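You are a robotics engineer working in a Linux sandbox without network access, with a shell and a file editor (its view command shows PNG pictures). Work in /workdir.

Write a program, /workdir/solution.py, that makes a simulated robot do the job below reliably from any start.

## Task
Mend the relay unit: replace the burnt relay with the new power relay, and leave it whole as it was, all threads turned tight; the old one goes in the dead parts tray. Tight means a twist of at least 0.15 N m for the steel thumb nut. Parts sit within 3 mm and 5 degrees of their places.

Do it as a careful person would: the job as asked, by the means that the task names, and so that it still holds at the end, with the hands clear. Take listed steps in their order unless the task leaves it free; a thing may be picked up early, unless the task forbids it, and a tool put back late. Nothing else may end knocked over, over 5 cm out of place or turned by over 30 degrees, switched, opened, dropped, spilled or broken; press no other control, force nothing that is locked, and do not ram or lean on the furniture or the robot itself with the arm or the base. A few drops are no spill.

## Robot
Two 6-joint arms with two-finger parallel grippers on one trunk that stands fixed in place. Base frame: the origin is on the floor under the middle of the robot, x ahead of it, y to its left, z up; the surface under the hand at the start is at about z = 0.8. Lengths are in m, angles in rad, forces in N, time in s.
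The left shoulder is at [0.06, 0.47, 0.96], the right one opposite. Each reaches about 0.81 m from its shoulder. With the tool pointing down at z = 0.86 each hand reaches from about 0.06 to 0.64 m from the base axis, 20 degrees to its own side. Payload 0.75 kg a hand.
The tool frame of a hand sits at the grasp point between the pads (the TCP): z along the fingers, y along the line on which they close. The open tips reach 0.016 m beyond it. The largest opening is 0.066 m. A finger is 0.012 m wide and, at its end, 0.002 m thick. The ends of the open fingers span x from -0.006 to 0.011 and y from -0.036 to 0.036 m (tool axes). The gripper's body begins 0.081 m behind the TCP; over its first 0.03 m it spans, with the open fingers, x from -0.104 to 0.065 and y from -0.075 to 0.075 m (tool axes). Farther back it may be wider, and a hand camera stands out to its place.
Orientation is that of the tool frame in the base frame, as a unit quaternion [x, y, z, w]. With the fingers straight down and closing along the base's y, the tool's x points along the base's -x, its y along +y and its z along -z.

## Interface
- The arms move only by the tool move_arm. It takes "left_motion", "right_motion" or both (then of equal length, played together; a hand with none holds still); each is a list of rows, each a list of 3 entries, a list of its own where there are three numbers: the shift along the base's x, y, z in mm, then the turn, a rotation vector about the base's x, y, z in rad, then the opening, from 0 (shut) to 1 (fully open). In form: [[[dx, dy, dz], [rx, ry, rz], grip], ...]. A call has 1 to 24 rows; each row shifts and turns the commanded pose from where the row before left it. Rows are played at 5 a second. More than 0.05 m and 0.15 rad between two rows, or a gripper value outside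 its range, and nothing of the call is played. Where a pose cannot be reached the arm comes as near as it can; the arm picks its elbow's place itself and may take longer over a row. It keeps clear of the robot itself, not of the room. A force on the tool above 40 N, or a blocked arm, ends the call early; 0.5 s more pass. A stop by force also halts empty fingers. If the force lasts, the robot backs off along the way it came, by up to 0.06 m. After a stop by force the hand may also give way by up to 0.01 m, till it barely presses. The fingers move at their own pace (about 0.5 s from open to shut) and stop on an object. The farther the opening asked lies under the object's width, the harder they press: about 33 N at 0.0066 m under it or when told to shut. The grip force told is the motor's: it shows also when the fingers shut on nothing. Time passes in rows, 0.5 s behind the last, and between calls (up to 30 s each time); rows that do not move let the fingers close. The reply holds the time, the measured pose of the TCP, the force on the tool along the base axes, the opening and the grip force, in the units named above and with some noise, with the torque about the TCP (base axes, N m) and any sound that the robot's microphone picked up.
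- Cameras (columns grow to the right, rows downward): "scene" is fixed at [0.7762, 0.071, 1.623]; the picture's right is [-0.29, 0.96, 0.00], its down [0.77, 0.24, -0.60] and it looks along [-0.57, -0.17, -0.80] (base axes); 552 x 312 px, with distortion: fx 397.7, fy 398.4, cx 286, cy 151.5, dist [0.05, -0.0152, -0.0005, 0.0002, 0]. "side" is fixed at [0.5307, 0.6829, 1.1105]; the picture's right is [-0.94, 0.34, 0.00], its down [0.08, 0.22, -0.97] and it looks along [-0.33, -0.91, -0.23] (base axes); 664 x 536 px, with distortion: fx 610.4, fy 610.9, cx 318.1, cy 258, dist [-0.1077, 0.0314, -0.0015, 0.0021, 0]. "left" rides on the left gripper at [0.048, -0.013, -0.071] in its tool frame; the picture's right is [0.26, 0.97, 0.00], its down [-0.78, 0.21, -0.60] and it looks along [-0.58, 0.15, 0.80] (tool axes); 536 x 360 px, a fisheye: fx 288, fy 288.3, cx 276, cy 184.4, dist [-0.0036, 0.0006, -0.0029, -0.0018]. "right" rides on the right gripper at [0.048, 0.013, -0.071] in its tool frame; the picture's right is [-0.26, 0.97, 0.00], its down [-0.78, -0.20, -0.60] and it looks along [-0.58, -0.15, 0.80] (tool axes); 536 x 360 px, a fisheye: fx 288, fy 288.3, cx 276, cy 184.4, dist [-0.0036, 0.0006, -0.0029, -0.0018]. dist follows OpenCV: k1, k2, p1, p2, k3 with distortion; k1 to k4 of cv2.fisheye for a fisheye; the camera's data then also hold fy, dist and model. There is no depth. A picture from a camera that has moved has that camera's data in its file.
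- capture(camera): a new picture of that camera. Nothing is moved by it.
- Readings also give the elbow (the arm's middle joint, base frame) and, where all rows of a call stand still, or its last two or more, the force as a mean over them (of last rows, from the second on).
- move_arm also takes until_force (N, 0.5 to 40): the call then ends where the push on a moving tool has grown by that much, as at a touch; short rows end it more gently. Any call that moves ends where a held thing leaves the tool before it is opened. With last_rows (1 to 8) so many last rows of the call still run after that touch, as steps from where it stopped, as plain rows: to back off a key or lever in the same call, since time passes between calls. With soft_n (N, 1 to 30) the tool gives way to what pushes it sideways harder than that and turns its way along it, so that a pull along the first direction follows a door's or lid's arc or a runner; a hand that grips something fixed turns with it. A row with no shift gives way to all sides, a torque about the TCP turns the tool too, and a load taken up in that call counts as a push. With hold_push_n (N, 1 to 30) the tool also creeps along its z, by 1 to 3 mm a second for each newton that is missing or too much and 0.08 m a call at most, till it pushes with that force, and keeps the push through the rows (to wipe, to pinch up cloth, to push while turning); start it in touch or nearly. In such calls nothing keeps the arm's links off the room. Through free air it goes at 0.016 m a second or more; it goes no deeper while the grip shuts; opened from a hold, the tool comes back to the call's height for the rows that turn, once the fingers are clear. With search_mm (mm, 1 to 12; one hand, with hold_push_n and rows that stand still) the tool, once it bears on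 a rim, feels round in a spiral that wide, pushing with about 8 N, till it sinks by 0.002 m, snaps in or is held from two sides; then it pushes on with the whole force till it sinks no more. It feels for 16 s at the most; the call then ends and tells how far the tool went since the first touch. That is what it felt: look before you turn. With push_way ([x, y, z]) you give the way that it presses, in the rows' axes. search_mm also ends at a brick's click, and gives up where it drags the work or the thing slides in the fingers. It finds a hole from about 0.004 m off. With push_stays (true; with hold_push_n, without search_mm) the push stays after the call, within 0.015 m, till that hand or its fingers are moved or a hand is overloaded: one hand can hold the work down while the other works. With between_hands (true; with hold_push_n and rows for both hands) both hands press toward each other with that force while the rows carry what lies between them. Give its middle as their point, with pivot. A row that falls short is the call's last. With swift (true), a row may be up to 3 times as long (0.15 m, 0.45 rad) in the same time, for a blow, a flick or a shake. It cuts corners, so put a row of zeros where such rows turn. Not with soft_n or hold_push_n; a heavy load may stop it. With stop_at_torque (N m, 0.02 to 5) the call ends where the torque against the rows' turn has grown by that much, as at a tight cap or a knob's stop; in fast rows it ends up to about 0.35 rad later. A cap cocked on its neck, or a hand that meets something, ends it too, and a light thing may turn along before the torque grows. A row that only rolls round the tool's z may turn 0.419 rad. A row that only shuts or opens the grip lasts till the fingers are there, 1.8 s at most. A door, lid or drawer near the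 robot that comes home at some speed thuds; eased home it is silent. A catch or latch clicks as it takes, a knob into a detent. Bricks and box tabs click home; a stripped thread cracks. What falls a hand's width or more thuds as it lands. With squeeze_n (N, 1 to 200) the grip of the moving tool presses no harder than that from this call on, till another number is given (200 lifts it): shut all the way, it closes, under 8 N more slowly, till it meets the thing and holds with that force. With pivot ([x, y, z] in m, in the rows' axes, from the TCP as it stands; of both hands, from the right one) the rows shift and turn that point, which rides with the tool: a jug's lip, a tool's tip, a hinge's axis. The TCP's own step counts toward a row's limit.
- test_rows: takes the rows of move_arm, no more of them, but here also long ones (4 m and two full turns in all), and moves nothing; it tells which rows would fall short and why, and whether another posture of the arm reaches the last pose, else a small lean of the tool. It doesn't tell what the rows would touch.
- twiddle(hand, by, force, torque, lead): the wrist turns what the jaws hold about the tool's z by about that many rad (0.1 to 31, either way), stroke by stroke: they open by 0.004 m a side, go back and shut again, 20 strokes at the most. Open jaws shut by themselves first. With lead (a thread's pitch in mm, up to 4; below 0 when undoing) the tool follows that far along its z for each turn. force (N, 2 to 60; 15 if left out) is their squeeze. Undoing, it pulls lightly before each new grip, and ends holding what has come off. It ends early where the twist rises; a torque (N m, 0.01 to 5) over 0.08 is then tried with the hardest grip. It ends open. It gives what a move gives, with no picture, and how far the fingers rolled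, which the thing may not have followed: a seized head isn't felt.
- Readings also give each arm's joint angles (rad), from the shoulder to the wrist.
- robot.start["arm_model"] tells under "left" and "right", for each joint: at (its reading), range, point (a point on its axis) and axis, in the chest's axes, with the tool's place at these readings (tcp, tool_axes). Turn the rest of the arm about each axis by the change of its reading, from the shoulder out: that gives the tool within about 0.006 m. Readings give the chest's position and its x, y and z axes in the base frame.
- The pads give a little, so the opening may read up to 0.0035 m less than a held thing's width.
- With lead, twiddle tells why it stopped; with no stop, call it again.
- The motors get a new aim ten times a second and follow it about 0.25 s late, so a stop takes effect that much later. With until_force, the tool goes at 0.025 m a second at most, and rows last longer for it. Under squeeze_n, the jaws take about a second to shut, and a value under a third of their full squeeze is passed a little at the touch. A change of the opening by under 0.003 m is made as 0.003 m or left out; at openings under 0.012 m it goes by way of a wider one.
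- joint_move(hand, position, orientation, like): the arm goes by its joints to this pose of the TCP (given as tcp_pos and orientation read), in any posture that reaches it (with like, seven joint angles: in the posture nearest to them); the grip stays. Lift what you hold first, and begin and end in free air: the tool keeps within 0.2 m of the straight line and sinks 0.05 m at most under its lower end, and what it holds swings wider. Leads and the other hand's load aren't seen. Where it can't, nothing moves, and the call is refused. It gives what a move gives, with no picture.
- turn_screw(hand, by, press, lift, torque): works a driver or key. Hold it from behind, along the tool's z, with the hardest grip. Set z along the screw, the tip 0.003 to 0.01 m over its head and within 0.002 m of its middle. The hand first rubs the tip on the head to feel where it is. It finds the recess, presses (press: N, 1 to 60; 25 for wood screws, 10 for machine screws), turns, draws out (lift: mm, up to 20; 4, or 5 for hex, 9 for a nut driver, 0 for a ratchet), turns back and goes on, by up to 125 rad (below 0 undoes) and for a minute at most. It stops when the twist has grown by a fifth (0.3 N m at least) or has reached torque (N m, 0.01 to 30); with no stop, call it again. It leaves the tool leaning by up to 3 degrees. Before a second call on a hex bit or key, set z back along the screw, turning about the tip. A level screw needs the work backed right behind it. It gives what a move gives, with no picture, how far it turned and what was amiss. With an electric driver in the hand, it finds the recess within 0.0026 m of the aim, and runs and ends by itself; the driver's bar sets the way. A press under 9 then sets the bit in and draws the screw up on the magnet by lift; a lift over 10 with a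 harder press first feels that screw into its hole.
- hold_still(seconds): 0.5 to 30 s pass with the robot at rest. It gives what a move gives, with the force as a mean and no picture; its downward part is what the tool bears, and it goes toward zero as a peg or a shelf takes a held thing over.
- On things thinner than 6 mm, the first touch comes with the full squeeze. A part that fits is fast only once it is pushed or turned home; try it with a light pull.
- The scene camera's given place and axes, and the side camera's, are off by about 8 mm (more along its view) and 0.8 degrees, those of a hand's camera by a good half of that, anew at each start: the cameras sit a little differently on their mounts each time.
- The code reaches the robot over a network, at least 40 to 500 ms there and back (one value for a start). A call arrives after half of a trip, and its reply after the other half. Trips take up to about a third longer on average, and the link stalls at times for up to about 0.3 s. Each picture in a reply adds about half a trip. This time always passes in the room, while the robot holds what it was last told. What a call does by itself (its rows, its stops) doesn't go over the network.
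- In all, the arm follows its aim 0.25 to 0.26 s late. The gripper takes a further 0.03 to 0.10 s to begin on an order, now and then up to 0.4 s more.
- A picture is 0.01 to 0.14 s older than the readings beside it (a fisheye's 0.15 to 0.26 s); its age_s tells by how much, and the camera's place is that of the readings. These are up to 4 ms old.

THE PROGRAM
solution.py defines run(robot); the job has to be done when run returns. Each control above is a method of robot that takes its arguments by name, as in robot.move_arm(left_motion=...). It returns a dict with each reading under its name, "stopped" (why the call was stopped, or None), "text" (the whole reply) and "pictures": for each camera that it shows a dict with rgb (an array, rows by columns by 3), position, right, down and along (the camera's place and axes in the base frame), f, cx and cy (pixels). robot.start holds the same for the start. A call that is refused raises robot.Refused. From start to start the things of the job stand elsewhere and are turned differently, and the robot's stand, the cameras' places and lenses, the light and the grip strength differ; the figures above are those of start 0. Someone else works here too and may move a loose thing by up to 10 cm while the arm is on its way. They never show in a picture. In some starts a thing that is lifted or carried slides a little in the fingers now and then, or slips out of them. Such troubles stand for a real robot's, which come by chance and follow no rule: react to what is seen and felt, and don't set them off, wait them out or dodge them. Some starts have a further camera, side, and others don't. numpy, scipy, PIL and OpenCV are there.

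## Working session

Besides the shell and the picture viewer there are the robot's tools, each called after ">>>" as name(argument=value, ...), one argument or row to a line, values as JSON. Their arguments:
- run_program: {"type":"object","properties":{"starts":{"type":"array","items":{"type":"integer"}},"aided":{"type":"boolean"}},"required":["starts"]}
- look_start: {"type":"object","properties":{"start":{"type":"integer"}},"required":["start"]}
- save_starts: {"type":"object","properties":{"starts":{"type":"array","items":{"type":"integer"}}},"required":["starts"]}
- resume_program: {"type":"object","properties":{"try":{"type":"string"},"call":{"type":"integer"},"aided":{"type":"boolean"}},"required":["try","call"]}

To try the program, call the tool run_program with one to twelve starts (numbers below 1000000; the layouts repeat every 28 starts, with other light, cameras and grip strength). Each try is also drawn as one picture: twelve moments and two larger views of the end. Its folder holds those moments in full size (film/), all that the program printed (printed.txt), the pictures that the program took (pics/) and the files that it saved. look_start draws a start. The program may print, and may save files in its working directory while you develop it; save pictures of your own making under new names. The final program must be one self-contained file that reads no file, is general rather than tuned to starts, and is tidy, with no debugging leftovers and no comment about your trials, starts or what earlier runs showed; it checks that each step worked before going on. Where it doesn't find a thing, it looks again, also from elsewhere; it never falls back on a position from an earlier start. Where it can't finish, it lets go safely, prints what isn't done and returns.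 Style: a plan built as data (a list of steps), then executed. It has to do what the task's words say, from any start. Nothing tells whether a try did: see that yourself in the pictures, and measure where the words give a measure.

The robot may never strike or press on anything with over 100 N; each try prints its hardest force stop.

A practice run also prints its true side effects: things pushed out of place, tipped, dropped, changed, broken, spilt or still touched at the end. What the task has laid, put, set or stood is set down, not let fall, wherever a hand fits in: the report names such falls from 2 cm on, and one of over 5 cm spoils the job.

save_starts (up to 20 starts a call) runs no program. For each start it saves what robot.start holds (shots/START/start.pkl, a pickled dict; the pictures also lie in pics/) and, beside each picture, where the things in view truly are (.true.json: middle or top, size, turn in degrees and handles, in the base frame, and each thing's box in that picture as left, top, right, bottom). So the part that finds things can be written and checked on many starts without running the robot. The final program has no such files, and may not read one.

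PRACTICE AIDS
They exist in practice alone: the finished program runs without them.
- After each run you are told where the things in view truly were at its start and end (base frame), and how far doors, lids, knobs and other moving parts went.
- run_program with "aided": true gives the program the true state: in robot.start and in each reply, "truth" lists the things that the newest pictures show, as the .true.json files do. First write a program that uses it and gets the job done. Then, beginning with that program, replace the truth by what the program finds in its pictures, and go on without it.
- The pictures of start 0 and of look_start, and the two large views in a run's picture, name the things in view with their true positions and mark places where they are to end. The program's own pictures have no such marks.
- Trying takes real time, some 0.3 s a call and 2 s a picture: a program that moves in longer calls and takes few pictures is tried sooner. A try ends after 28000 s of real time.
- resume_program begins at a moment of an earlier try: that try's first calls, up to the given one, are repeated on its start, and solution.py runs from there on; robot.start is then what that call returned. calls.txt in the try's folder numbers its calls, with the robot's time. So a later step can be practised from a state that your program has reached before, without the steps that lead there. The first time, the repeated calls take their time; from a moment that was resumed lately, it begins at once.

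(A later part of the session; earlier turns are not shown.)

```bash
cd /workdir && cat src/b_vision2.py | sed -n 1,110p; grep -n "def brown" -A12 src/b_vision.py; cat dev/t_brown.py; sed -n '/STEP 9/,/STEP 10/p' runs/050_start15/log.txt | grep match | head -3;  sed -n '/STEP 10/,$p' runs/050_start17/log.txt | grep -E "creep|feel|seated|press|opened|RESULT|!!|lined" | cut -c1-150
```

```text
RELAY_MIDDLE = shift(z=0.029)


def relay_skin():
    """Patches of a relay's surface about its middle: place, normal times area, part (case, label, foot, pins)."""
    patches = []
    for paint, low, high, count in ((0, (-14, -12, 14.2), (14, 12, 45), (6, 6, 7)),
                                    (2, (-14, -12, 9), (14, 12, 14.2), (6, 6, 2)),
                                    (3, (-8, -9, 0), (8, 9, 9), (4, 4, 2))):
        cell = np.subtract(high, low) / count
        for index in np.ndindex(*count):
            for axis in range(3):
                for side, last in ((-1, 0), (1, count[axis] - 1)):
                    normal = np.eye(3)[axis] * side
                    point = low + (np.add(index, 0.5) + normal / 2) * cell
                    if index[axis] == last and (axis < 2 or (paint, side) in ((0, 1), (2, -1))):
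                        label = axis == 2 and paint == 0 and abs(point[0]) < 10 and abs(point[1]) < 9
                        patches.append(np.r_[point * MM, normal * cell.prod() / cell[axis], paint + label])
    patches = np.array(patches)
    return apply(inv(RELAY_MIDDLE), patches[:, :3]), patches[:, 3:6], patches[:, 6].astype(int)


def patches_of(picture, part, near, radius):
    """Place, pixels and area of the patches of a part's colour and size around a place, nearest first."""
    found = []
    for blob in blobs(part.colour(picture), 25):
        place = picture.on_level(blob.mean(0), near[2])[0]
        area = len(blob) * (norm(place - picture.pose[:3, 3]) / picture.focal[0] / MM) ** 2
        if part.areas[0] < area < part.areas[1] and norm(place - near) < radius:
            found.append((place, blob, area))
    return sorted(found, key=lambda patch: norm(patch[0] - near))


def meeting_point(eyes, rays, near):
    """The point nearest to some rays, drawn faintly toward a guess."""
    across = np.eye(3) - rays[:, :, None] * rays[:, None]
    pull = 0.002 * np.eye(3)
    return np.linalg.solve(across.sum(0) + pull, np.einsum("nij,nj->i", across, eyes) + pull @ near)


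def paint_maps(picture, colour, blob):
    """How well each pixel suits a relay's case of this colour, its label, its black foot and its pins."""
    warm, _, light = picture.hues(0.4)
    hull = cv2.fillConvexPoly(np.zeros(warm.shape, np.uint8), cv2.convexHull(blob.astype(np.int32)), 1)
    case = colour(picture) & grown(hull, 2)
    if colour is Picture.orange:
        lead = picture.smooth[..., 0] - picture.smooth[..., 2] * np.exp(picture.grey[0] - picture.grey[2])
        case &= lead > 0.3 * cv2.dilate(lead, np.ones((3, 3)))
    bench = np.median(light[grown(hull, 16) & ~grown(hull, 6)])
    plain, lighter = np.clip(4 * warm + 1.4, -0.4, 0.8), np.clip(2 * (light - bench), 0, 1)
    label = np.where(case | ~grown(hull, 1), -1, 3 * lighter - 1)
    foot = np.where(case, -1, np.where(hull, plain - 1.4 * lighter, plain))
    pins = np.where(grown(hull, 2), 0, lighter * (plain > 0.4))
    if colour is Picture.brown:
        label, foot = case * 2 - 1, np.where(case, 0, plain * (light < 0.3))
    maps = np.dstack([case * 2 - 1, label, foot, pins]) * ~picture.hidden[..., None]
    return cv2.GaussianBlur(maps.astype(np.float32), (0, 0), 1.2)


def match_relay(views, colour, near):
    """A relay's pose, however it lies, from (picture, patch of its case's colour) pairs; and the match's merit."""
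    points, normals, paint = relay_skin()
    coloured = paint <= (colour is Picture.brown)
    maps = [paint_maps(picture, colour, blob) for picture, blob in views]
    eyes = np.array([picture.pose[:3, 3] for picture, _ in views])

    def locate(pixels):
        rays = [picture.pose[:3, :3] @ picture.rays(p)[0] for (picture, _), p in zip(views, pixels)]
        return meeting_point(eyes, np.array(rays), near)

    def merit(turns, place):
        total, middles = 0, []
        for (picture, blob), suits, eye in zip(views, maps, eyes):
            lens = (picture.pixels(place + np.eye(3) * MM) - picture.pixels(place)) / MM
            sight = turns.transpose(0, 2, 1) @ (eye - place)
            area = np.maximum(sight @ normals.T - (points * normals).sum(1), 0) / norm(eye - place)
            spread = points @ turns.transpose(0, 2, 1) @ lens / (1 - sight @ points.T / (sight[0] @ sight[0]))[..., None]
            shown = area * coloured + 1e-6
            middles.append(blob.mean(0) - np.einsum("np,npk->nk", shown, spread) / shown.sum(1)[:, None])
            index = np.clip(np.rint(spread + middles[-1][:, None]).astype(int), 0, picture.size - 1)
            total = total + (area * suits[index[..., 1], index[..., 0], paint]).sum(1) / 1000
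        return total / len(views), np.array(middles)

    place, chance = locate([blob.mean(0) for _, blob in views]), np.random.default_rng(0)
    turns = Rotation.random(6000, random_state=0).as_matrix()
    place = locate(np.median(merit(turns[:200], place)[1], 1))
    turns = turns[np.argsort(-merit(turns, place)[0])[:100]]
    for stride in (0.14, 0.1, 0.07, 0.05, 0.03, 0.02):
        tries = rot(chance.normal(0, stride, (30, 3)) * (np.arange(30) > 0)[:, None]) @ turns[:, None]
        merits, middles = merit(tries.reshape(-1, 3, 3), place)
        turns = tries[np.arange(len(turns)), merits.reshape(-1, 30).argmax(1)]
        best = merits.argmax()
        place = locate(middles[:, best])
    return pose(tries.reshape(-1, 3, 3)[best], place) @ inv(RELAY_MIDDLE), merits[best]


def shade(picture, T, y0, y1):
    """Mean log brightness of a band of the label of the relay at pose T; nan where it is hidden."""
    band = np.mgrid[-9:9:37j, y0:y1:9j, 45:45:1j].reshape(3, -1).T * MM
    pixels = picture.pixels(apply(T, band))
    return np.log(picture.colours(pixels).mean(1) + 5).mean() if picture.inside(pixels).all() else np.nan


class Bench:
    """A map of where the pictures show bare bench."""

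    CELL = 0.005

123:    def brown(self):
124-        """The dark, mottled brown of a burnt case."""
125-        warm, green, light = self.hues(0.8)
126-        dark = (warm > -0.15) & (warm < 0.9) & (light < 0.6) & ~self.hidden
127-        reddish = dark & (warm > 0.1) & (warm / 2 - green > 0.035)
128-        return dark & (cv2.GaussianBlur(reddish * 1.0, (0, 0), 3) > 0.25)
129-
130-
131-def grown(mask, radius):
132-    disc = cv2.getStructuringElement(cv2.MORPH_ELLIPSE, (2 * radius + 1,) * 2)
133-    return cv2.dilate(mask.astype(np.uint8), disc) > 0
134-
135-
exec(open('/workdir/dev/lib.py').read())
ims=[]
def test(run,ks,near=None):
    ps=[pic('%s/p%03d'%(run,k)) for k in ks]; t=ps[0].truth; near=np.array(t['centre']) if near is None else near; S=[]
    for s in ps:
        p=relay_patches(s,Picture.brown,near,0.04)
        if p: S.append((p[0][2],s,p[0][1]))
    print([int(x[0]) for x in S]); V=[x[1:] for x in sorted(S,key=lambda x:-x[0])[:3]]
    T,m=match_relay(V,Picture.brown,near); print(m,apply(T,[0,0,.0225]),T[:3,2],np.degrees(heading(T)),t['centre'],t['yaw'],t['tilt'])
    for s in ps:
        c=s.pixels(near).astype(int); im=draw(s,None,None,1,0.6); a=im.copy(); a[s.brown()]=(255,0,255)
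        for i in (cv2.resize(a,None,fx=3,fy=3),draw(s,relay_shape(False),inv(s.pose)@T,3,0.6)):
            ims.append(np.pad(i,((130,130),(130,130),(0,0)))[c[1]*3:c[1]*3+260,c[0]*3:c[0]*3+260])
if __name__=='__main__':
    test('038_start17',range(55,60)); sheet(ims,6)
   match [54, 57, 55] 0.80
   match [59, 62, 60] 0.81
   match [64, 65, 67] 0.82
   creep r [0.1 0.3 -25.8] True went [-0.4 -0.1 -26.5] F [1.3 0.1 2.3] #517 t770
   creep r [0.0 0.0 20.0] True went [0.7 0.3 20.0] F [-0.3  0.  -5.1] #521 t776
  lined [-0.2 0.1 -0.3 14.4 -14.3 -4.4] #542 t798
   creep r [-0.0 -0.0 -16.0] False went [-0.5 -0.2 -4.7] F [5.9 9.1 8.9] #547 t804
   !! #548 t817 ['the right tool went since the first touch: [0.0004, 0.0011, -0.0031]', 'stopped in row 3 (right hand): it sank and bears again, or i
   feel_in went [0.3 1.1 -3.0] #548 t817
  seated [-0.7 0.6 4.8 -20.4 24.3 2.6] #548 t817
   !! #555 t824 ['heard: snap']
   press (30, -9) went [-1.3 -1.4 -4.6 21.1 -15.6 -0.1] F [3.3 4.3 1.5] calls 29 #577 t847
  opened [-0.2 -0.2 -0.0 -1.8 0.9 0.0]
RESULT E [0.0 0.4 0.4] 0.4 T[401 -51 855 y-56.0 t1]
   creep r [-0.3 0.3 -23.8] True went [-0.4 -0.0 -23.5] F [2.2 0.8 3.2] #598 t874
   !! #619 t901 ['heard: pop']
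   creep r [0.0 0.0 30.0] True went [2.6 -1.6 29.4] F [11.3 12.3  1.2] #627 t910
  lined [-0.4 -0.1 -0.4 3.7 -12.0 -0.4] #651 t931
   creep r [-0.0 -0.0 -16.0] False went [0.2 0.5 -3.1] F [6.3 8.9 6.5] #659 t940
   !! #660 t957 ['the right tool went since the first touch: [-0.0025, -0.0017, -0.0038]']
   feel_in went [-2.7 -1.8 -3.9] #660 t957
  seated [-0.9 0.2 4.9 30.7 -26.1 -9.7] #660 t957
   !! #663 t960 ['heard: snap']
   press (30, -9) went [0.4 0.4 -4.6 -11.4 8.4 -0.1] F [ 2.6 -3.6 10.8] calls 18 #678 t976
  opened [-11.2 4.1 -10.9 -9.3 16.6 10.7]
RESULT E [0.0 -3.5 0.9] 3.5 T[396 -55 855 y-56.0 t5]
   creep r [0.2 -0.7 -24.8] True went [0.3 -0.9 -24.4] F [-0.1  1.2  2.9] #700 t1004
   press (30, -9) went [0.1 0.0 -0.9 13.2 -9.3 2.7] F [-6.8 -8.4  2. ] calls 19 #720 t1025
  opened [-0.1 0.0 -0.1 0.0 0.0 0.0]
RESULT E [-0.0 -0.2 -0.2] 0.2 T[397 -54 855 y-56.0 t1]
   creep r [0.2 0.4 -24.5] True went [0.1 0.5 -24.3] F [1.8 1.6 2.9] #741 t1052
   !! #762 t1079 ['heard: pop']
   creep r [0.0 0.0 30.0] True went [1.9 -0.1 31.7] F [-5.3 -6.6 -4.4] #774 t1093
  lined [-0.1 0.0 -1.0 2.8 -6.5 -5.9] #792 t1109
   creep r [-0.0 -0.0 -16.0] False went [-0.5 0.5 -4.7] F [6.9 8.6 6.1] #801 t1118
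   !! #802 t1135 ['the right tool went since the first touch: [-0.0025, -0.0007, -0.0028]']
   feel_in went [-2.6 -1.1 -2.8] #802 t1135
  seated [-1.1 0.4 4.8 20.2 -36.3 -24.8] #802 t1135
   !! #807 t1141 ['heard: snap']
   press (30,) went [0.3 0.6 -5.1 21.9 -5.5 7.6] F [ 7.6 -3.9 13.6] calls 16 #818 t1152
  opened [-15.0 8.4 -9.9 -4.9 20.7 19.8]
RESULT F [0.0 -4.7 1.2] 4.7 T[392 -59 856 y-56.0 t7]
   creep r [-0.0 -0.4 -25.0] True went [0.0 -0.6 -24.5] F [1.6 2.4 2.6] #843 t1183
   press (30,) went [-0.7 -0.1 -1.5 22.9 -25.3 -2.5] F [3.8 3.9 6.1] calls 11 #855 t1196
  opened [0.0 0.0 0.0 0.0 0.0 0.0]
RESULT F [-0.0 -0.0 0.2] 0.0 T[393 -57 855 y-56.0 t0]
```

```bash
cd /workdir; ls; wc -l src/*; cat dev/x.py; cat mk.sh
```

```text
__pycache__
dev
grid.py
lay.py
lay2.py
mk.sh
mont.py
mont2.py
pics
runs
shots
solution.py
src
start0
v
   93 src/a_geom.py
  496 src/b_vision.py
  145 src/b_vision2.py
  293 src/c_arm.py
   51 src/d_cal.py
  189 src/e_hand.py
  831 src/f_job.py
 2098 total
STOP=11
DROPS={9:(0.02,0.75)}
def take_seated2(self, relay):
    hand=self.right; hand.grip=0.62
    self.approach(hand, self.unit, lambda: self.socket_pose() @ RELAY_GRIP)
    relay.pose=self.socket_pose(); hand.close_in(hand.leaned(relay.pose @ RELAY_GRIP)); hand.grasp(relay)
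def unplug(self):
    hand=self.right; relay=self.relay; take_seated2(self,relay)
    foot, still = UP * -0.035, np.zeros(6)
    for angle in np.repeat([0.05, 0.08, 0.1, 0.1, 0.1, 0.12, 0.12, 0.12], 2) * ([1, -1] * 8):
        for _ in range(4):
            if hand.read("force")[2] > -9: hand.play([np.r_[UP * 0.0016, 0, 0, 0], still])
        if hand.carried[2, 3] > relay.pose[2, 3] + 0.011:
            self.mark(relay, False); hand.creep(UP * 0.03, 0.01, 14); hand.look(); return
        turn = self.unit.pose[:3, 0] * angle
        rock = np.r_[foot - rot(turn) @ foot, turn] / 2
        hand.play([rock, rock, still, still, -rock, -rock, still])
    raise Trouble('no unplug')
def finish(self,v):
    hand=self.right
    hand.press(*((30,-9) if v=='E' else (30,)))
    T=hand.tool; hand.load.pose,hand.load=hand.carried,None; hand.set_grip(hand.width+0.016); P('  opened',mm(gap(T,hand.tool))); hand.slide(-0.04*hand.tool[:3,2])
    off=self.misfit(hand,self.relay,self.socket_pose,0.001); P('RESULT',v,mm(inv(self.unit.pose)[:3,:3]@off),'%.1f'%(1000*norm(off[:2])),tru('power relay',self.socket_pose()[:3,3]))
    return off
def plug_test(self):
    hand, relay = self.use(self.right), self.relay
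    order=G.setdefault('order',list(G['rng'].permutation(list('EEF'))))
    while order:
        self.fetch(hand, relay)
        if relay.fitted: unplug(self)
        self.approach(hand, self.unit, lambda: self.socket_pose() @ inv(hand.hold), (0.074, 0.04))
        self.line_up(hand, lambda: self.socket_pose() @ shift(z=0.013))
        self.seat(hand, self.socket_pose(), 0.012, 0.0065, 9)
        self.mark(relay, True)
        v=order.pop(0); off=finish(self,v)
        if norm(off[:2])>0.0014 or off[2]>0.002:
            P('RETRY'); self.take_seated(relay); finish(self,v)
        if order: unplug(self)
PLAN[10]=('plug test',plug_test)
#!/bin/bash
cd /workdir; cat src/[a-y]_*.py dev/dbg.py "$@" > solution.py; python3 -m py_compile solution.py
```

```bash
cd /workdir; cat src/f_job.py
```

```text
# ---------------------------------------------------------------- the job

SURVEY = [(0.06, 0.19, 0, 0), (0.05, 0.16, 1.2, 0), (0.05, 0.17, -1.2, 0),
          (0.09, 0.2, 0.3, 0.3), (0.02, 0.18, -0.5, -0.25), (0.03, 0.16, 0, 0)]
RELAY_VIEWS = [(0.09, 0), (0.08, 0.9), (0.06, 1.8), (0.08, -0.9), (0.05, -1.8), (0.04, 0.3), (0.08, 2.6), (0.11, 1.3)]
NUT_TURNS = [spin(way) @ rot([tilt, 0, 0]) for tilt, count in ((0, 1), (0.8, 8), (np.pi / 2, 18), (np.pi, 1))
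             for way in np.arange(count) * 2 * np.pi / count]
COVER_TILTS = [np.eye(3)] + [rot(np.multiply(axis, tilt)) for axis in COMPASS[1:] for tilt in (0.25, 0.5, 0.75)]
COVER_ROOM = [(-0.045, 0.085), (0.045, 0.085)]
YARD_ROOM = [(0, 0.05), (0.07, 0.08), (0.14, 0.06)]
LOWEST = [-np.inf, -np.inf, BENCH + 0.0045]
ALONG = spin(np.pi) @ DOWN
RELAY_GRIP = pose(ALONG, [-0.0035, 0, 0.046])
LEAD = MM / (2 * np.pi)
THREAD = 0.006
WOUND = 2.75
TIGHT = 0.165


def gripper_hull(opening):
    """Points on the underside of the gripper's body and on its fingers (tool frame), and the room each needs."""
    body = np.mgrid[-104:65:13j, -75:75:11j, -81:-81:1j].reshape(3, -1).T
    camera = np.mgrid[30:68:3j, -8:34:3j, -58:-58:1j].reshape(3, -1).T
    fingers = [(x, side * (opening / MM / 2 + y), z) for z in np.arange(15, -67, -4.5) for side in (-1, 1)
               for x in np.linspace(0.36 * z - 7, 12 - 0.18 * z, 4) for y in (1.6 - 0.1 * z, 10 - 0.52 * z)]
    points = np.vstack([body, camera, fingers]) * MM
    return points, np.interp(-points[:, 2], [-0.016, 0.06], [0.003, 0.012])


GRIPPER = gripper_hull(0.042)


class Job:
    """The steps of the job. Each may be called again after a mishap and goes on from there."""

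    def __init__(self, robot):
        self.link = Link(robot)
        self.right, self.left = self.hands = [Hand(self.link, hand) for hand in HANDS]
        self.bench = Bench()
        self.unit = Thing("relay unit", cover_shape((0, 0)), 0.085, 0.15)
        self.tray = Thing("dead parts tray", tray_shape(), 0.024, 0.1)
        self.holder = Thing("relay holder", holder_shape(), 0.008, 0.06)
        self.cover, self.nuts = Cover(), [Nut(stud) for stud in STUDS]
        self.relay, self.burnt = Relay(burnt=False), Relay(burnt=True)
        self.socket = None
        self.chance = np.random.default_rng(0)

    # ---- keeping track

    def mark(self, part, fitted):
        """Notes that a part has left or joined the unit, which changes the unit's looks."""
        part.fitted = fitted
        if self.cover.fitted:
            self.unit.shape = cover_shape([nut.rise if nut.fitted else None for nut in self.nuts])
            self.unit.level = 0.085
        else:
            odd = "burnt" if self.burnt.fitted else "good" if self.relay.fitted else "empty"
            self.unit.shape = open_shape([odd if i == self.socket else "good" for i in range(3)])
            self.unit.level = 0.029

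    def others(self, part):
        """The things that stand about, other than this one."""
        things = [self.unit, self.tray, self.holder, self.cover, *self.nuts, self.relay, self.burnt]
        return [thing for thing in things if thing is not part and thing.pose is not None and not thing.fitted]

    def free_place(self, hand, part, discs, wish, promised=()):
        """A point on the bench with room for a part, clear also of the spots promised to other parts."""
        taken = [(thing.pose[:3, 3], thing.berth) for thing in self.others(part)]
        taken += [(other.spot[:3, 3], other.berth + 0.03) for other in promised]
        return self.bench.place_for(discs, hand.shoulder, wish, taken)

    def ground(self, points):
        """These points, dropped onto the unit or the bench."""
        over = (np.abs(apply(inv(self.unit.pose), points)[..., :2]) < [0.09, 0.06]).all(-1)
        return points * [1, 1, 0] + np.multiply.outer(BENCH + over * self.unit.level, UP)

    def use(self, hand):
        """Gets the other hand out of the way."""
        (self.left if hand is self.right else self.right).rest()
        return hand

    # ---- finding things

    def mask_alikes(self, picture, thing):
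        """Masks what could be taken for the thing."""
        poses = []
        if isinstance(thing, Nut):
            poses = [self.stud(nut, 0.085) if nut.fitted else nut.pose for nut in self.nuts if nut is not thing]
            if not self.relay.fitted:
                picture.hide(apply(self.relay.pose, self.relay.shape.points), 3)
        elif isinstance(thing, Relay) and self.socket is not None:
            poses = [self.socket_pose(index) for index in range(3) if index != self.socket]
            poses += [self.relay.pose] * (thing is self.burnt)
        for T in poses:
            picture.hide(apply(T, thing.shape.points), 3)
        return picture

    def look_for(self, hand, thing, point, back, height, roll):
        """A picture around a point; a hand with a load looks past it."""
        if hand.load:
            hand.travel(hand.view(point, 0.02, height, roll, 0.1), 0.02)
        else:
            hand.grip = 1.0
            hand.travel(hand.view(point, back, height, roll), 0.02)
        return self.mask_alikes(hand.look(), thing)

    def find_flat(self, hand, thing, span=0.13):
        """Finds the unit or the tray around its last place."""
        near = thing.standing(thing.pose)
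        for roll, height in ((0, 1.03), (1.2, 1.0), (-1.2, 1.0), (2.5, 1.0), (0, 1.1)):
            shot = self.look_for(hand, thing, near[:3, 3], 0.09, height, roll)
            if thing.refit(shot, spot_flat(shot, thing.shape, thing.level, near, span)):
                return
        raise Trouble(f"the {thing.name} is not to be seen")

    def find_holder(self):
        """Looks for the holder beside the new relay; if it does not show, that whole place is avoided."""
        near = shift(*self.relay.pose[:2, 3], BENCH)
        for roll in (0, 1.2, -1.2):
            shot = self.look_for(self.right, self.holder, near[:3, 3], 0.05, 0.99, roll)
            squares = spot_flat(shot, self.holder.shape, self.holder.level, near, 0.11)[:3]
            if self.holder.refit(shot, [T @ pose(spin(turn * np.pi / 2)) for T in squares for turn in range(4)]):
                return
        self.bench.votes[self.bench.distances(near[:3, 3]) < 0.09] = -1

    def look_round(self, hand, part, point, back, height):
        """Pictures of a point from three sides."""
        turn = self.chance.uniform(-0.4, 0.4)
        return [self.look_for(hand, part, point, back, height, turn + roll) for roll in (-1.7, 0, 1.7)]

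    def steel_patches(self, nut, shots, last):
        """Where lone patches of a nut's colour lie; first those that are near its last place and show often."""
        places = [place - UP * 0.011 for shot in shots for level in (0.011, 0.096)
                  for place, _, _ in patches_of(shot, nut, np.r_[last[:2], BENCH + level], 0.3)]
        places = [place for place in places if abs(self.ground(place)[2] - place[2]) < 0.01]
        return sorted(places, key=lambda place: norm((place - last)[:2])
                      - 0.1 * sum(norm(place - other) < 0.012 for other in places))[:9]

    def nut_leads(self, nut):
        """Where a nut may rest, and within what span: on its stud, at a patch of its colour, in the tray."""
        last = self.stud(nut, 0.085)[:3, 3] if nut.fitted else nut.pose[:3, 3]
        if nut.fitted:
            yield last, 0.01
        for count, near in enumerate(np.r_[last[:2], BENCH] + np.multiply(COMPASS, 0.15)):
            if nut.hand.reaches(near):
                for place in self.steel_patches(nut, self.look_round(nut.hand, nut, near, 0.04, 1.03), last):
                    yield place, 0.016
            if count == 0 and norm((self.tray.pose[:3, 3] - last)[:2]) < 0.2:
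                yield self.tray.pose[:3, 3], 0.06

    def match_nut(self, nut, shots, near, span):
        """The merit and the pose of the best match for a nut around a place on the cover or the bench."""
        if near[2] > BENCH + 0.04:
            ground, guesses = grid(near, span, 0.002), [self.stud(nut, z * MM) for z in (85, 88, 91, 96)]
        else:
            ground, guesses = np.vstack([grid(near + UP * z * MM, span, 0.002) for z in (0, 5, 10)]), []
            for shot in shots:
                shot.hide(apply(self.unit.pose, COVER_HULL), 2)
        fit = fit_tumbled(shots, nut.shape, NUT_TURNS, ground, 0.002, (4, 3, 2, 2), guesses)
        middle = (fit.pose @ nut.middle)[:3, 3]
        contrast = 0.45 if self.in_tray(middle) else steel_contrast(shots, apply(fit.pose, nut.shape.points))
        return (fit.score + contrast) * (fit.count > 60 and middle[2] > self.ground(middle)[2]), fit.pose

    def find_nut(self, nut):
        """Finds a nut's pose, on its stud or however it lies; the longer the search, the poorer a match will do."""
        self.find_flat(nut.hand, self.unit)
        searched, matches = [], []
        for near, span in self.nut_leads(nut):
            if nut.hand.reaches(near) and all(norm(near - place) > 0.012 for place in searched):
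                shots = self.look_round(nut.hand, nut, near, 0.02, max(near[2] + 0.1, 0.95))
                searched.append(near)
                matches.append(self.match_nut(nut, shots, near, span))
                merit, T = max(matches, key=lambda match: match[0])
                if merit > max(1.27 - 0.025 * len(searched), 1.08):
                    off = gap(self.stud(nut, 0.085), T)
                    nut.pose, nut.rise, nut.lost = T, np.clip(off[2], 0, THREAD), False
                    return self.mark(nut, norm(off[:2]) < 0.004 and abs(off[2]) < 0.009 and T[2, 2] > 0.95)
        raise Trouble("the thumb nut is not to be seen")

    def find_cover(self):
        """Finds the loose cover's pose; it may lean on the unit."""
        last = self.cover.pose
        turns = [spin(heading(last) + turn) @ tilt for turn in np.arange(-0.6, 0.61, 0.15) for tilt in COVER_TILTS]
        turns += [spin(heading(last) + side * turn) for turn in np.arange(0.75, 1.6, 0.15) for side in (-1, 1)]
        ground = np.vstack([grid([*last[:2, 3], BENCH + z], 0.112, 0.008) for z in (0, 0.024, 0.048, 0.072, 0.096)])
        for height in (1.08, 1.04, 1.12):
            shots = self.look_round(self.right, self.cover, ground.mean(0), 0.06, height)
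            fit = fit_tumbled(shots, self.cover.shape, turns, ground, 0.008, (12, 8, 5, 3, 2, 2))
            if fit.score > 0.62:
                self.cover.pose = fit.pose
                return
        raise Trouble("the cover is not to be seen")

    def relay_leads(self, hand, relay):
        """Places where a relay may be: where it was, then patches of its colour anywhere."""
        near = np.r_[self.unit.pose[:2, 3] + [0.05, -0.2], BENCH + 0.02]
        if relay.pose is not None:
            near = self.ground((relay.pose @ relay.middle)[:3, 3]) + UP * 0.02
            yield near
        for picture in self.overviews():
            for place, _, _ in patches_of(self.mask_alikes(picture, relay), relay, near, 0.6)[:3]:
                if hand.reaches(place):
                    yield place

    def find_relay(self, hand, relay):
        """Finds a relay's pose, however it lies, from the three views that show most of its colour."""
        for near in self.relay_leads(hand, relay):
            hand, sightings = self.use(hand), []
            for count, (back, roll) in enumerate(RELAY_VIEWS):
                shot = self.look_for(hand, relay, near, back, max(near[2] + 0.12, 0.95), roll)
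                for near, blob, area in patches_of(shot, relay, near, 0.04 if sightings else 0.15)[:1]:
                    sightings.append((area, shot, blob))
                views = [view[1:] for view in sorted(sightings, key=lambda view: -view[0])[:3]]
                if count == 2 and not views:
                    break
                if count >= 4 and len(views) == 3 and any(view[0] is shot or count == 4 for view in views):
                    T, merit = match_relay(views, relay.colour, near)
                    if merit > (0.8 if relay is self.relay and count < 7 else 0.6):
                        relay.pose = self.read_label(relay, [view[0] for view in views], T) if T[2, 2] > 0.95 else T
                        relay.lost = False
                        off = np.ones(6) if self.socket is None else gap(self.socket_pose(), relay.pose)
                        return self.mark(relay, norm(off[:3]) < 0.006 and T[2, 2] > 0.95)
        raise Trouble(f"the {relay.name} is not to be seen")

    def read_label(self, relay, shots, T):
        """An upright relay's pose, turned so that the label's bold line is on its +y side."""
        guesses = [levelled(T) @ pose(spin(turn)) for turn in (0, np.pi / 2)]
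        views = [(shot, shot.pose) for shot in shots]
        T = best_fit(relay.shape, views, guesses, [0.004] * 3 + [0.02, 0.02, 0.1]).pose
        bold = np.nansum([shade(shot, T, -6.5, -2.5) - shade(shot, T, 2.5, 6.5) for shot in shots])
        return T if bold > 0 else T @ pose(spin(np.pi))

    def find(self, hand, thing):
        if isinstance(thing, Nut):
            self.find_nut(thing)
        elif isinstance(thing, Relay):
            self.find_relay(hand, thing)
        elif thing is self.cover:
            self.find_cover()
        else:
            self.find_flat(hand, thing)

    # ---- working by sight

    def approach(self, hand, thing, goal, rises=(0.065, 0.03)):
        """Brings the hand over goal(), which hangs on the thing's pose, by sight. Returns the last picture."""
        opening, confirmed = hand.grip, False
        for _ in range(4):
            for rise in rises:
                hand.grip, aim, last = opening, goal(), thing.pose
                hand.travel(hand.leaned(shift(z=rise) @ aim), 0.003)
                shot = hand.look()
                if not thing.refit(shot, [last]) and not confirmed:
                    thing.lost = isinstance(thing, Part)
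                    (self.set_upright if isinstance(thing, (Nut, Relay)) else self.find)(hand, thing)
                    confirmed = norm(gap(last, thing.pose)[:2]) < 0.004
                    break
                if norm(gap(aim, goal())[:2]) > 0.012:
                    break
            else:
                return shot
        raise Trouble(f"the {thing.name} does not stay in sight")

    def pick(self, hand, part, grip):
        """Takes a standing part; grip() is the tool's pose for that."""
        hand.grip = (part.width + 0.02) / 0.066
        self.approach(hand, part, grip)
        part.lost = True
        hand.close_in(grip())
        hand.grasp(part)
        hand.lift(0.02)
        hand.look()

    def line_up(self, hand, place):
        """Brings the load to place(), by sight of both it and the unit."""
        hand.go(hand.leaned(place() @ inv(hand.hold), place()[:3, 3]), 0.0007)
        for _ in range(4):
            if not self.unit.refit(hand.look(), [self.unit.pose]):
                raise Trouble("the unit is not where it was")
< truncated lines 282-486 >
...ed as far as the way to the stud asks for."""
        top = self.stud(nut, 0.106)
        return inv(top) @ nut.hand.leaned(top @ pose(DOWN, UP * 0.02), apply(top, UP * 0.0095), spare=0.006)

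    def aim_at_nut(self, nut, rise):
        """Where the tool has to be, as it points now, for a nut that is this far undone."""
        return self.stud(nut, 0.0945 + rise)[:3, 3] - nut.hand.tool[:3, 2] * 0.0105

    def ring_nut(self, nut, end):
        """Puts the open fingers round a nut, with the wrist wound up to this angle."""
        hand = nut.hand
        hand.grip = 0.56
        self.approach(hand, self.unit, lambda: self.stud(nut, 0.085) @ self.nut_grip(nut), (0.045, 0.028))
        grip = self.stud(nut, 0.085) @ self.nut_grip(nut)
        hand.go(shift(z=0.024) @ grip, 0.002)
        hand.find_axis(end)
        hand.go(turned(hand.tool, swing_to(hand.tool[:3, 2], grip[:3, 2])), 0.002)
        hand.settle(self.aim_at_nut(nut, 0.022), 0.001)
        if not hand.creep(self.aim_at_nut(nut, nut.rise) - hand.tool[:3, 3], 0.007, 7):
            raise Trouble("something is in the way of the fingers at the nut")

    def stroke(self, nut, angle, pace=0.4, **options):
        """Winds back, takes the nut, turns it and lets go; tells whether a rising twist ended the turn."""
        hand = nut.hand
        hand.wind(-angle / 2 - 0.1 * np.sign(angle), -angle / 2)
        self.unit.refit(hand.look(), [self.unit.pose])
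        hand.settle(self.aim_at_nut(nut, nut.rise), 0.001)
        hand.pinch(nut)
        before, axis = hand.joints()[5], hand.axis
        reply = hand.play(hand.rolls(angle, -angle * LEAD, pace), **options)
        nut.rise = np.clip(nut.rise - (hand.joints()[5] - before) * LEAD, 0, THREAD)
        self.mark(nut, True)
        hand.set_grip(0.037)
        if reply["stopped"]:
            hand.play([np.r_[0, 0, 0, swing_to(hand.axis, axis)], np.zeros(6)])
        return bool(reply["stopped"])

    def lift_off(self, nut):
        """Tries a light pull on a nut; tells whether it has come off its stud."""
        hand = nut.hand
        hand.wind(0)
        hand.settle(self.aim_at_nut(nut, nut.rise), 0.0007)
        nut.pose = self.stud(nut, 0.085 + nut.rise)
        hand.grasp(nut)
        if hand.creep(UP * 0.013, 0.002, 8):
            return True
        hand.load = None
        hand.set_grip(0.037)
        return False

    def unscrew(self, nut):
        self.ring_nut(nut, WOUND)
        for _ in range(16):
            if nut.rise > THREAD - 0.0006 and self.lift_off(nut):
                return self.mark(nut, False)
            self.stroke(nut, -2 * WOUND)
        raise Trouble("the nut does not come off")

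    def fetch_nut(self, nut):
        self.fetch(self.use(nut.hand), nut)
        if nut.fitted:
            self.unscrew(nut)

    def take_nut_off(self, index):
        nut = self.nuts[index]
        self.fetch_nut(nut)
        nut.hand.put_down(nut.spot)

    def put_nut_on(self, index):
        nut = self.nuts[index]
        self.fetch_nut(nut)
        self.approach(nut.hand, self.unit, lambda: self.stud(nut, 0.098) @ inv(nut.hand.hold), (0.028,))
        self.line_up(nut.hand, lambda: self.stud(nut, 0.102))
        self.seat(nut.hand, self.stud(nut, 0.091), 0.01, 0.002, 6)
        nut.hand.release(0.02)
        nut.rise = THREAD
        self.mark(nut, True)

    def screw_down(self, nut):
        """Long strokes would roll the fingers off a tight nut, so the last ones are short and slow."""
        met, stiff = 0, False
        for _ in range(32):
            if nut.rise > 0.0002 and not stiff:
                stiff = self.stroke(nut, min(2 * WOUND, nut.rise / LEAD - 0.6), stop_at_torque=0.1)
            else:
                stiff = self.stroke(nut, 0.5, 0.05, stop_at_torque=TIGHT)
                met += stiff
            if met == 2:
                self.stroke(nut, 0.45, 0.05)
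                self.stroke(nut, 0.45, 0.05)
                return
        raise Trouble("the nut does not get tight")

    def tighten_nut(self, index):
        """Turns a nut down till it is tight; one that has given trouble is put on afresh, unless it is down."""
        nut = self.nuts[index]
        hand = self.use(nut.hand)
        if nut.lost and not hand.load:
            self.find_nut(nut)
            if nut.rise > 0.002 or not nut.fitted:
                self.put_nut_on(index)
        elif not nut.fitted:
            self.put_nut_on(index)
        nut.lost = True
        self.ring_nut(nut, -WOUND)
        self.screw_down(nut)
        hand.slide(UP * 0.03)
        if self.misfit(hand, nut, lambda: self.stud(nut, 0.085), 0.0003)[2] > 0.002:
            raise Trouble("the nut is not down on the cover")
        nut.lost = False

    # ---- the cover

    def cover_grip(self):
        """The tool's pose in the cover's frame: on the handle, leaned to reach high over the unit."""
        high = self.unit.pose @ shift(z=0.092)
        T = high @ pose(ALONG, UP * 0.1035)
        return inv(high) @ self.right.leaned(T, apply(T, [0.009, 0, 0.016]), T[:3, 1])

    def pick_cover(self):
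        """Takes the loose cover from the bench, or from the unit if it has fallen back there."""
        hand, grip = self.right, self.cover_grip()
        if self.cover.lost:
            self.find_cover()
        self.pick(hand, self.cover, lambda: hand.within_roll(self.cover.pose @ grip))
        if norm(gap(hand.carried, self.unit.pose)[:2]) < 0.17:
            hand.lift(BENCH + 0.087 - hand.carried[2, 3])

    def take_cover_off(self):
        hand = self.use(self.right)
        if self.cover.fitted:
            hand.grip = 0.5
            self.approach(hand, self.unit, lambda: self.unit.pose @ self.cover_grip())
            hand.close_in(self.unit.pose @ self.cover_grip())
            self.cover.pose = self.unit.pose
            hand.grasp(self.cover)
            self.mark(self.cover, False)
            hand.lift(0.087)
        elif not hand.load:
            self.pick_cover()
        hand.put_down(self.cover.spot)

    def put_cover_on(self):
        """The held cover hides the unit, so the unit is measured first."""
        hand = self.use(self.right)
        if hand.load or self.cover.lost:
            self.take_cover_off()
        hand.grip = 0.7
        self.approach(hand, self.unit, lambda: self.unit.pose @ self.cover_grip(), (0.065, 0.045))
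        self.pick_cover()
        hand.travel(self.unit.pose @ shift(z=0.088) @ inv(hand.hold), 0.002)
        hand.look()
        hand.go(self.unit.pose @ shift(z=0.083) @ inv(hand.hold), 0.0007)
        for height in (0.06, 0.04, 0.021):
            if not hand.creep(apply(self.unit.pose, UP * height) - hand.carried[:3, 3], 0.007, 6):
                raise Trouble("the cover catches on something")
            hand.look()
        hand.go(self.unit.pose @ shift(z=0.02) @ inv(hand.hold), 0.0006)
        self.seat(hand, self.unit.pose, 0.018, 0.004, 6)
        hand.release()
        self.mark(self.cover, True)

    # ---- the swap

    def socket_pose(self, index=None):
        """The pose of a relay that sits in this socket, or else in the burnt one's."""
        x, y = SOCKETS[self.socket if index is None else index]
        return self.unit.pose @ shift(x * MM, y * MM, 0.032)

    def find_burnt(self):
        """The burnt relay is the one whose top is dark."""
        hand = self.use(self.right)
        hand.grip = 1.0
        for x, y in ((0.03, -0.028), (0.04, -0.045), (0.015, -0.015)):
            shot = self.approach(hand, self.unit, lambda: self.unit.pose @ pose(ALONG, [x, y, 0]), (0.165,))
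            shades = [shade(shot, self.socket_pose(index), -7, 7) for index in range(3)]
            if not np.isnan(shades).any() and np.diff(np.sort(shades))[0] > 0.5:
                self.socket = int(np.argmin(shades))
                return self.mark(self.burnt, True)
        raise Trouble("no relay looks burnt")

    def take_seated(self, relay):
        """Grips a relay that sits in the socket."""
        hand, grip = self.right, shift(z=-0.003) @ RELAY_GRIP
        hand.grip = 0.62
        self.approach(hand, self.unit, lambda: self.socket_pose() @ grip)
        relay.pose = self.socket_pose()
        hand.close_in(hand.leaned(relay.pose @ grip))
        hand.grasp(relay)

    def pull_burnt(self):
        """Rocks the relay out under a light pull; a straight pull would lift the unit."""
        hand = self.use(self.right)
        if self.burnt.lost:
            self.find_relay(hand, self.burnt)
        if not self.burnt.fitted:
            return
        if not hand.load:
            self.take_seated(self.burnt)
        foot, still = UP * -0.035, np.zeros(6)
        for angle in np.repeat([0.05, 0.08, 0.1, 0.1, 0.1, 0.12, 0.12, 0.12], 2) * ([1, -1] * 8):
            for _ in range(4):
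                if hand.read("force")[2] > -9:
                    hand.play([np.r_[UP * 0.0016, 0, 0, 0], still])
            if hand.carried[2, 3] > self.burnt.pose[2, 3] + 0.011:
                self.mark(self.burnt, False)
                hand.creep(UP * 0.03, 0.01, 14)
                return
            turn = self.unit.pose[:3, 0] * angle
            rock = np.r_[foot - rot(turn) @ foot, turn] / 2
            hand.play([rock, rock, still, still, -rock, -rock, still])
        hand.release()
        raise Trouble("the burnt relay does not come out")

    def hand_over(self):
        """The hands meet in a V; the left takes the relay by the faces that the right leaves free."""
        give = spin(1.4) @ rot([0, -0.96, 0]) @ -UP
        take = give * [1, -1, 1]
        across = unit(np.cross(give, take))
        self.left.rest()
        self.left.grip, ahead = 1.0, (self.unit.pose[0, 3] + self.tray.pose[0, 3]) / 2
        self.right.travel(pose(np.c_[across, np.cross(give, across), give], [ahead, -0.014, 1.0]), 0.003)
        self.burnt.pose = self.right.carried
        tip = apply(self.burnt.pose, UP * 0.025) + take * 0.004
        grip = pose(np.c_[np.cross(take, across), -across, take], tip) @ inv(PAD)
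        self.left.travel(grip @ shift(z=-0.07), 0.003)
        self.left.go(grip, 0.002, 0.012)
        self.left.grasp(self.burnt)
        self.right.release(0.06)

    def in_tray(self, point):
        return (np.abs(apply(inv(self.tray.pose), point)) < [0.06, 0.045, 0.035]).all()

    def bin_burnt(self):
        """The left hand, which reaches the tray, lays the burnt relay in it."""
        left, right, burnt = self.left, self.right, self.burnt
        if not left.load and not right.load:
            self.find_relay(min(self.hands, key=lambda hand: hand.distance(burnt.pose)), burnt)
            if burnt.fitted:
                self.pull_burnt()
            else:
                hand = self.use(left if left.distance(burnt.pose) < 0.62 else right)
                grip = self.best_grip(hand, burnt)
                if self.in_tray((burnt.pose @ burnt.middle)[:3, 3]) and self.crowding(burnt, grip) > 0.002:
                    return
                self.take_tumbled(hand, burnt, grip)
        if not left.load:
            self.hand_over()
        elif right.load:
            right.release(0.06)
        self.use(left)
        self.find_flat(left, self.tray)
        centre = np.r_[self.tray.pose[:2, 3], BENCH]
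        R = squared(left.view(centre, 0, BENCH) @ left.hold, UP)[:3, :3]
        left.put_down(burnt.shape.resting(R, centre + UP * 0.005))
        shot = self.look_for(left, self.tray, centre, 0.05, 0.97, 0)
        floor = shot.colours(shot.pixels(grid(centre + UP * 0.005, 0.04, 0.002))).mean(1)
        if np.mean(floor < 0.5 * np.percentile(floor, 75)) < 0.08:
            raise Trouble("the burnt relay does not show in the tray")

    def plug_relay(self):
        """Sets the new relay's pins in the socket, pushes it home, tries it with a light pull and looks at it."""
        hand, relay = self.use(self.right), self.relay
        self.fetch(hand, relay)
        if not relay.fitted:
            self.approach(hand, self.unit, lambda: self.socket_pose() @ inv(hand.hold), (0.074, 0.04))
            self.line_up(hand, lambda: self.socket_pose() @ shift(z=0.013))
            self.seat(hand, self.socket_pose(), 0.012, 0.0065, 9)
            self.mark(relay, True)
        if not hand.load:
            self.take_seated(relay)
        hand.press(30, -9)
        hand.release(0.04)
        off = self.misfit(hand, relay, self.socket_pose, 0.001)
        if max(norm(off[:2]), off[2]) > 0.002:
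            relay.lost = off[2] > 0.002
            raise Trouble("the new relay is not home")

    # ---- the end

    def stand_clear(self):
        for hand in self.hands:
            hand.rest()

    def loosen(self):
        """Opens fingers that a mishap has left shut on something they do not carry."""
        for hand in self.hands:
            if not hand.load and hand.grip == 0:
                hand.set_grip(hand.width + 0.014)

    def let_go(self):
        """Sets down whatever is held, on free bench, and takes the hands away."""
        for hand in self.hands:
            try:
                self.loosen()
                if hand.load:
                    part = hand.load
                    room = COVER_ROOM if part is self.cover else [(0, 0.05)]
                    point = self.free_place(hand, part, room, hand.tool[:3, 3])
                    hand.put_down(part.shape.resting(hand.carried[:3, :3], point))
                hand.rest()
            except (Trouble, self.link.robot.Refused) as trouble:
                print(f"The {hand.hand} hand could not clear away: {trouble}")


PLAN = [
    ("find the unit and calibrate the hands", Job.calibrate),
    ("map the bench", Job.map_bench),
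    ("stand the new relay up", Job.stand_relay),
    ("choose places for the parts", Job.choose_spots),
    ("take off the left nut", Job.take_nut_off, 0),
    ("take off the right nut", Job.take_nut_off, 1),
    ("take off the cover", Job.take_cover_off),
    ("find the burnt relay", Job.find_burnt),
    ("pull out the burnt relay", Job.pull_burnt),
    ("lay the burnt relay in the tray", Job.bin_burnt),
    ("plug in the new relay", Job.plug_relay),
    ("put the cover on", Job.put_cover_on),
    ("put the right nut on", Job.put_nut_on, 1),
    ("tighten the right nut", Job.tighten_nut, 1),
    ("put the left nut on", Job.put_nut_on, 0),
    ("tighten the left nut", Job.tighten_nut, 0),
    ("take the hands away", Job.stand_clear),
]
TRIES = 5


def attempt(job, title, step, *arguments):
    for _ in range(TRIES):
        try:
            job.loosen()
            step(job, *arguments)
            return True
        except (Trouble, job.link.robot.Refused) as trouble:
            print(f"Could not {title}: {trouble}.")
    return False


def run(robot):
    job = Job(robot)
    for index, entry in enumerate(PLAN):
        if not attempt(job, *entry):
            job.let_go()
            print("Not done:", "; ".join(entry[0] for entry in PLAN[index:]))
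            return
    print("The relay unit is mended.")
```

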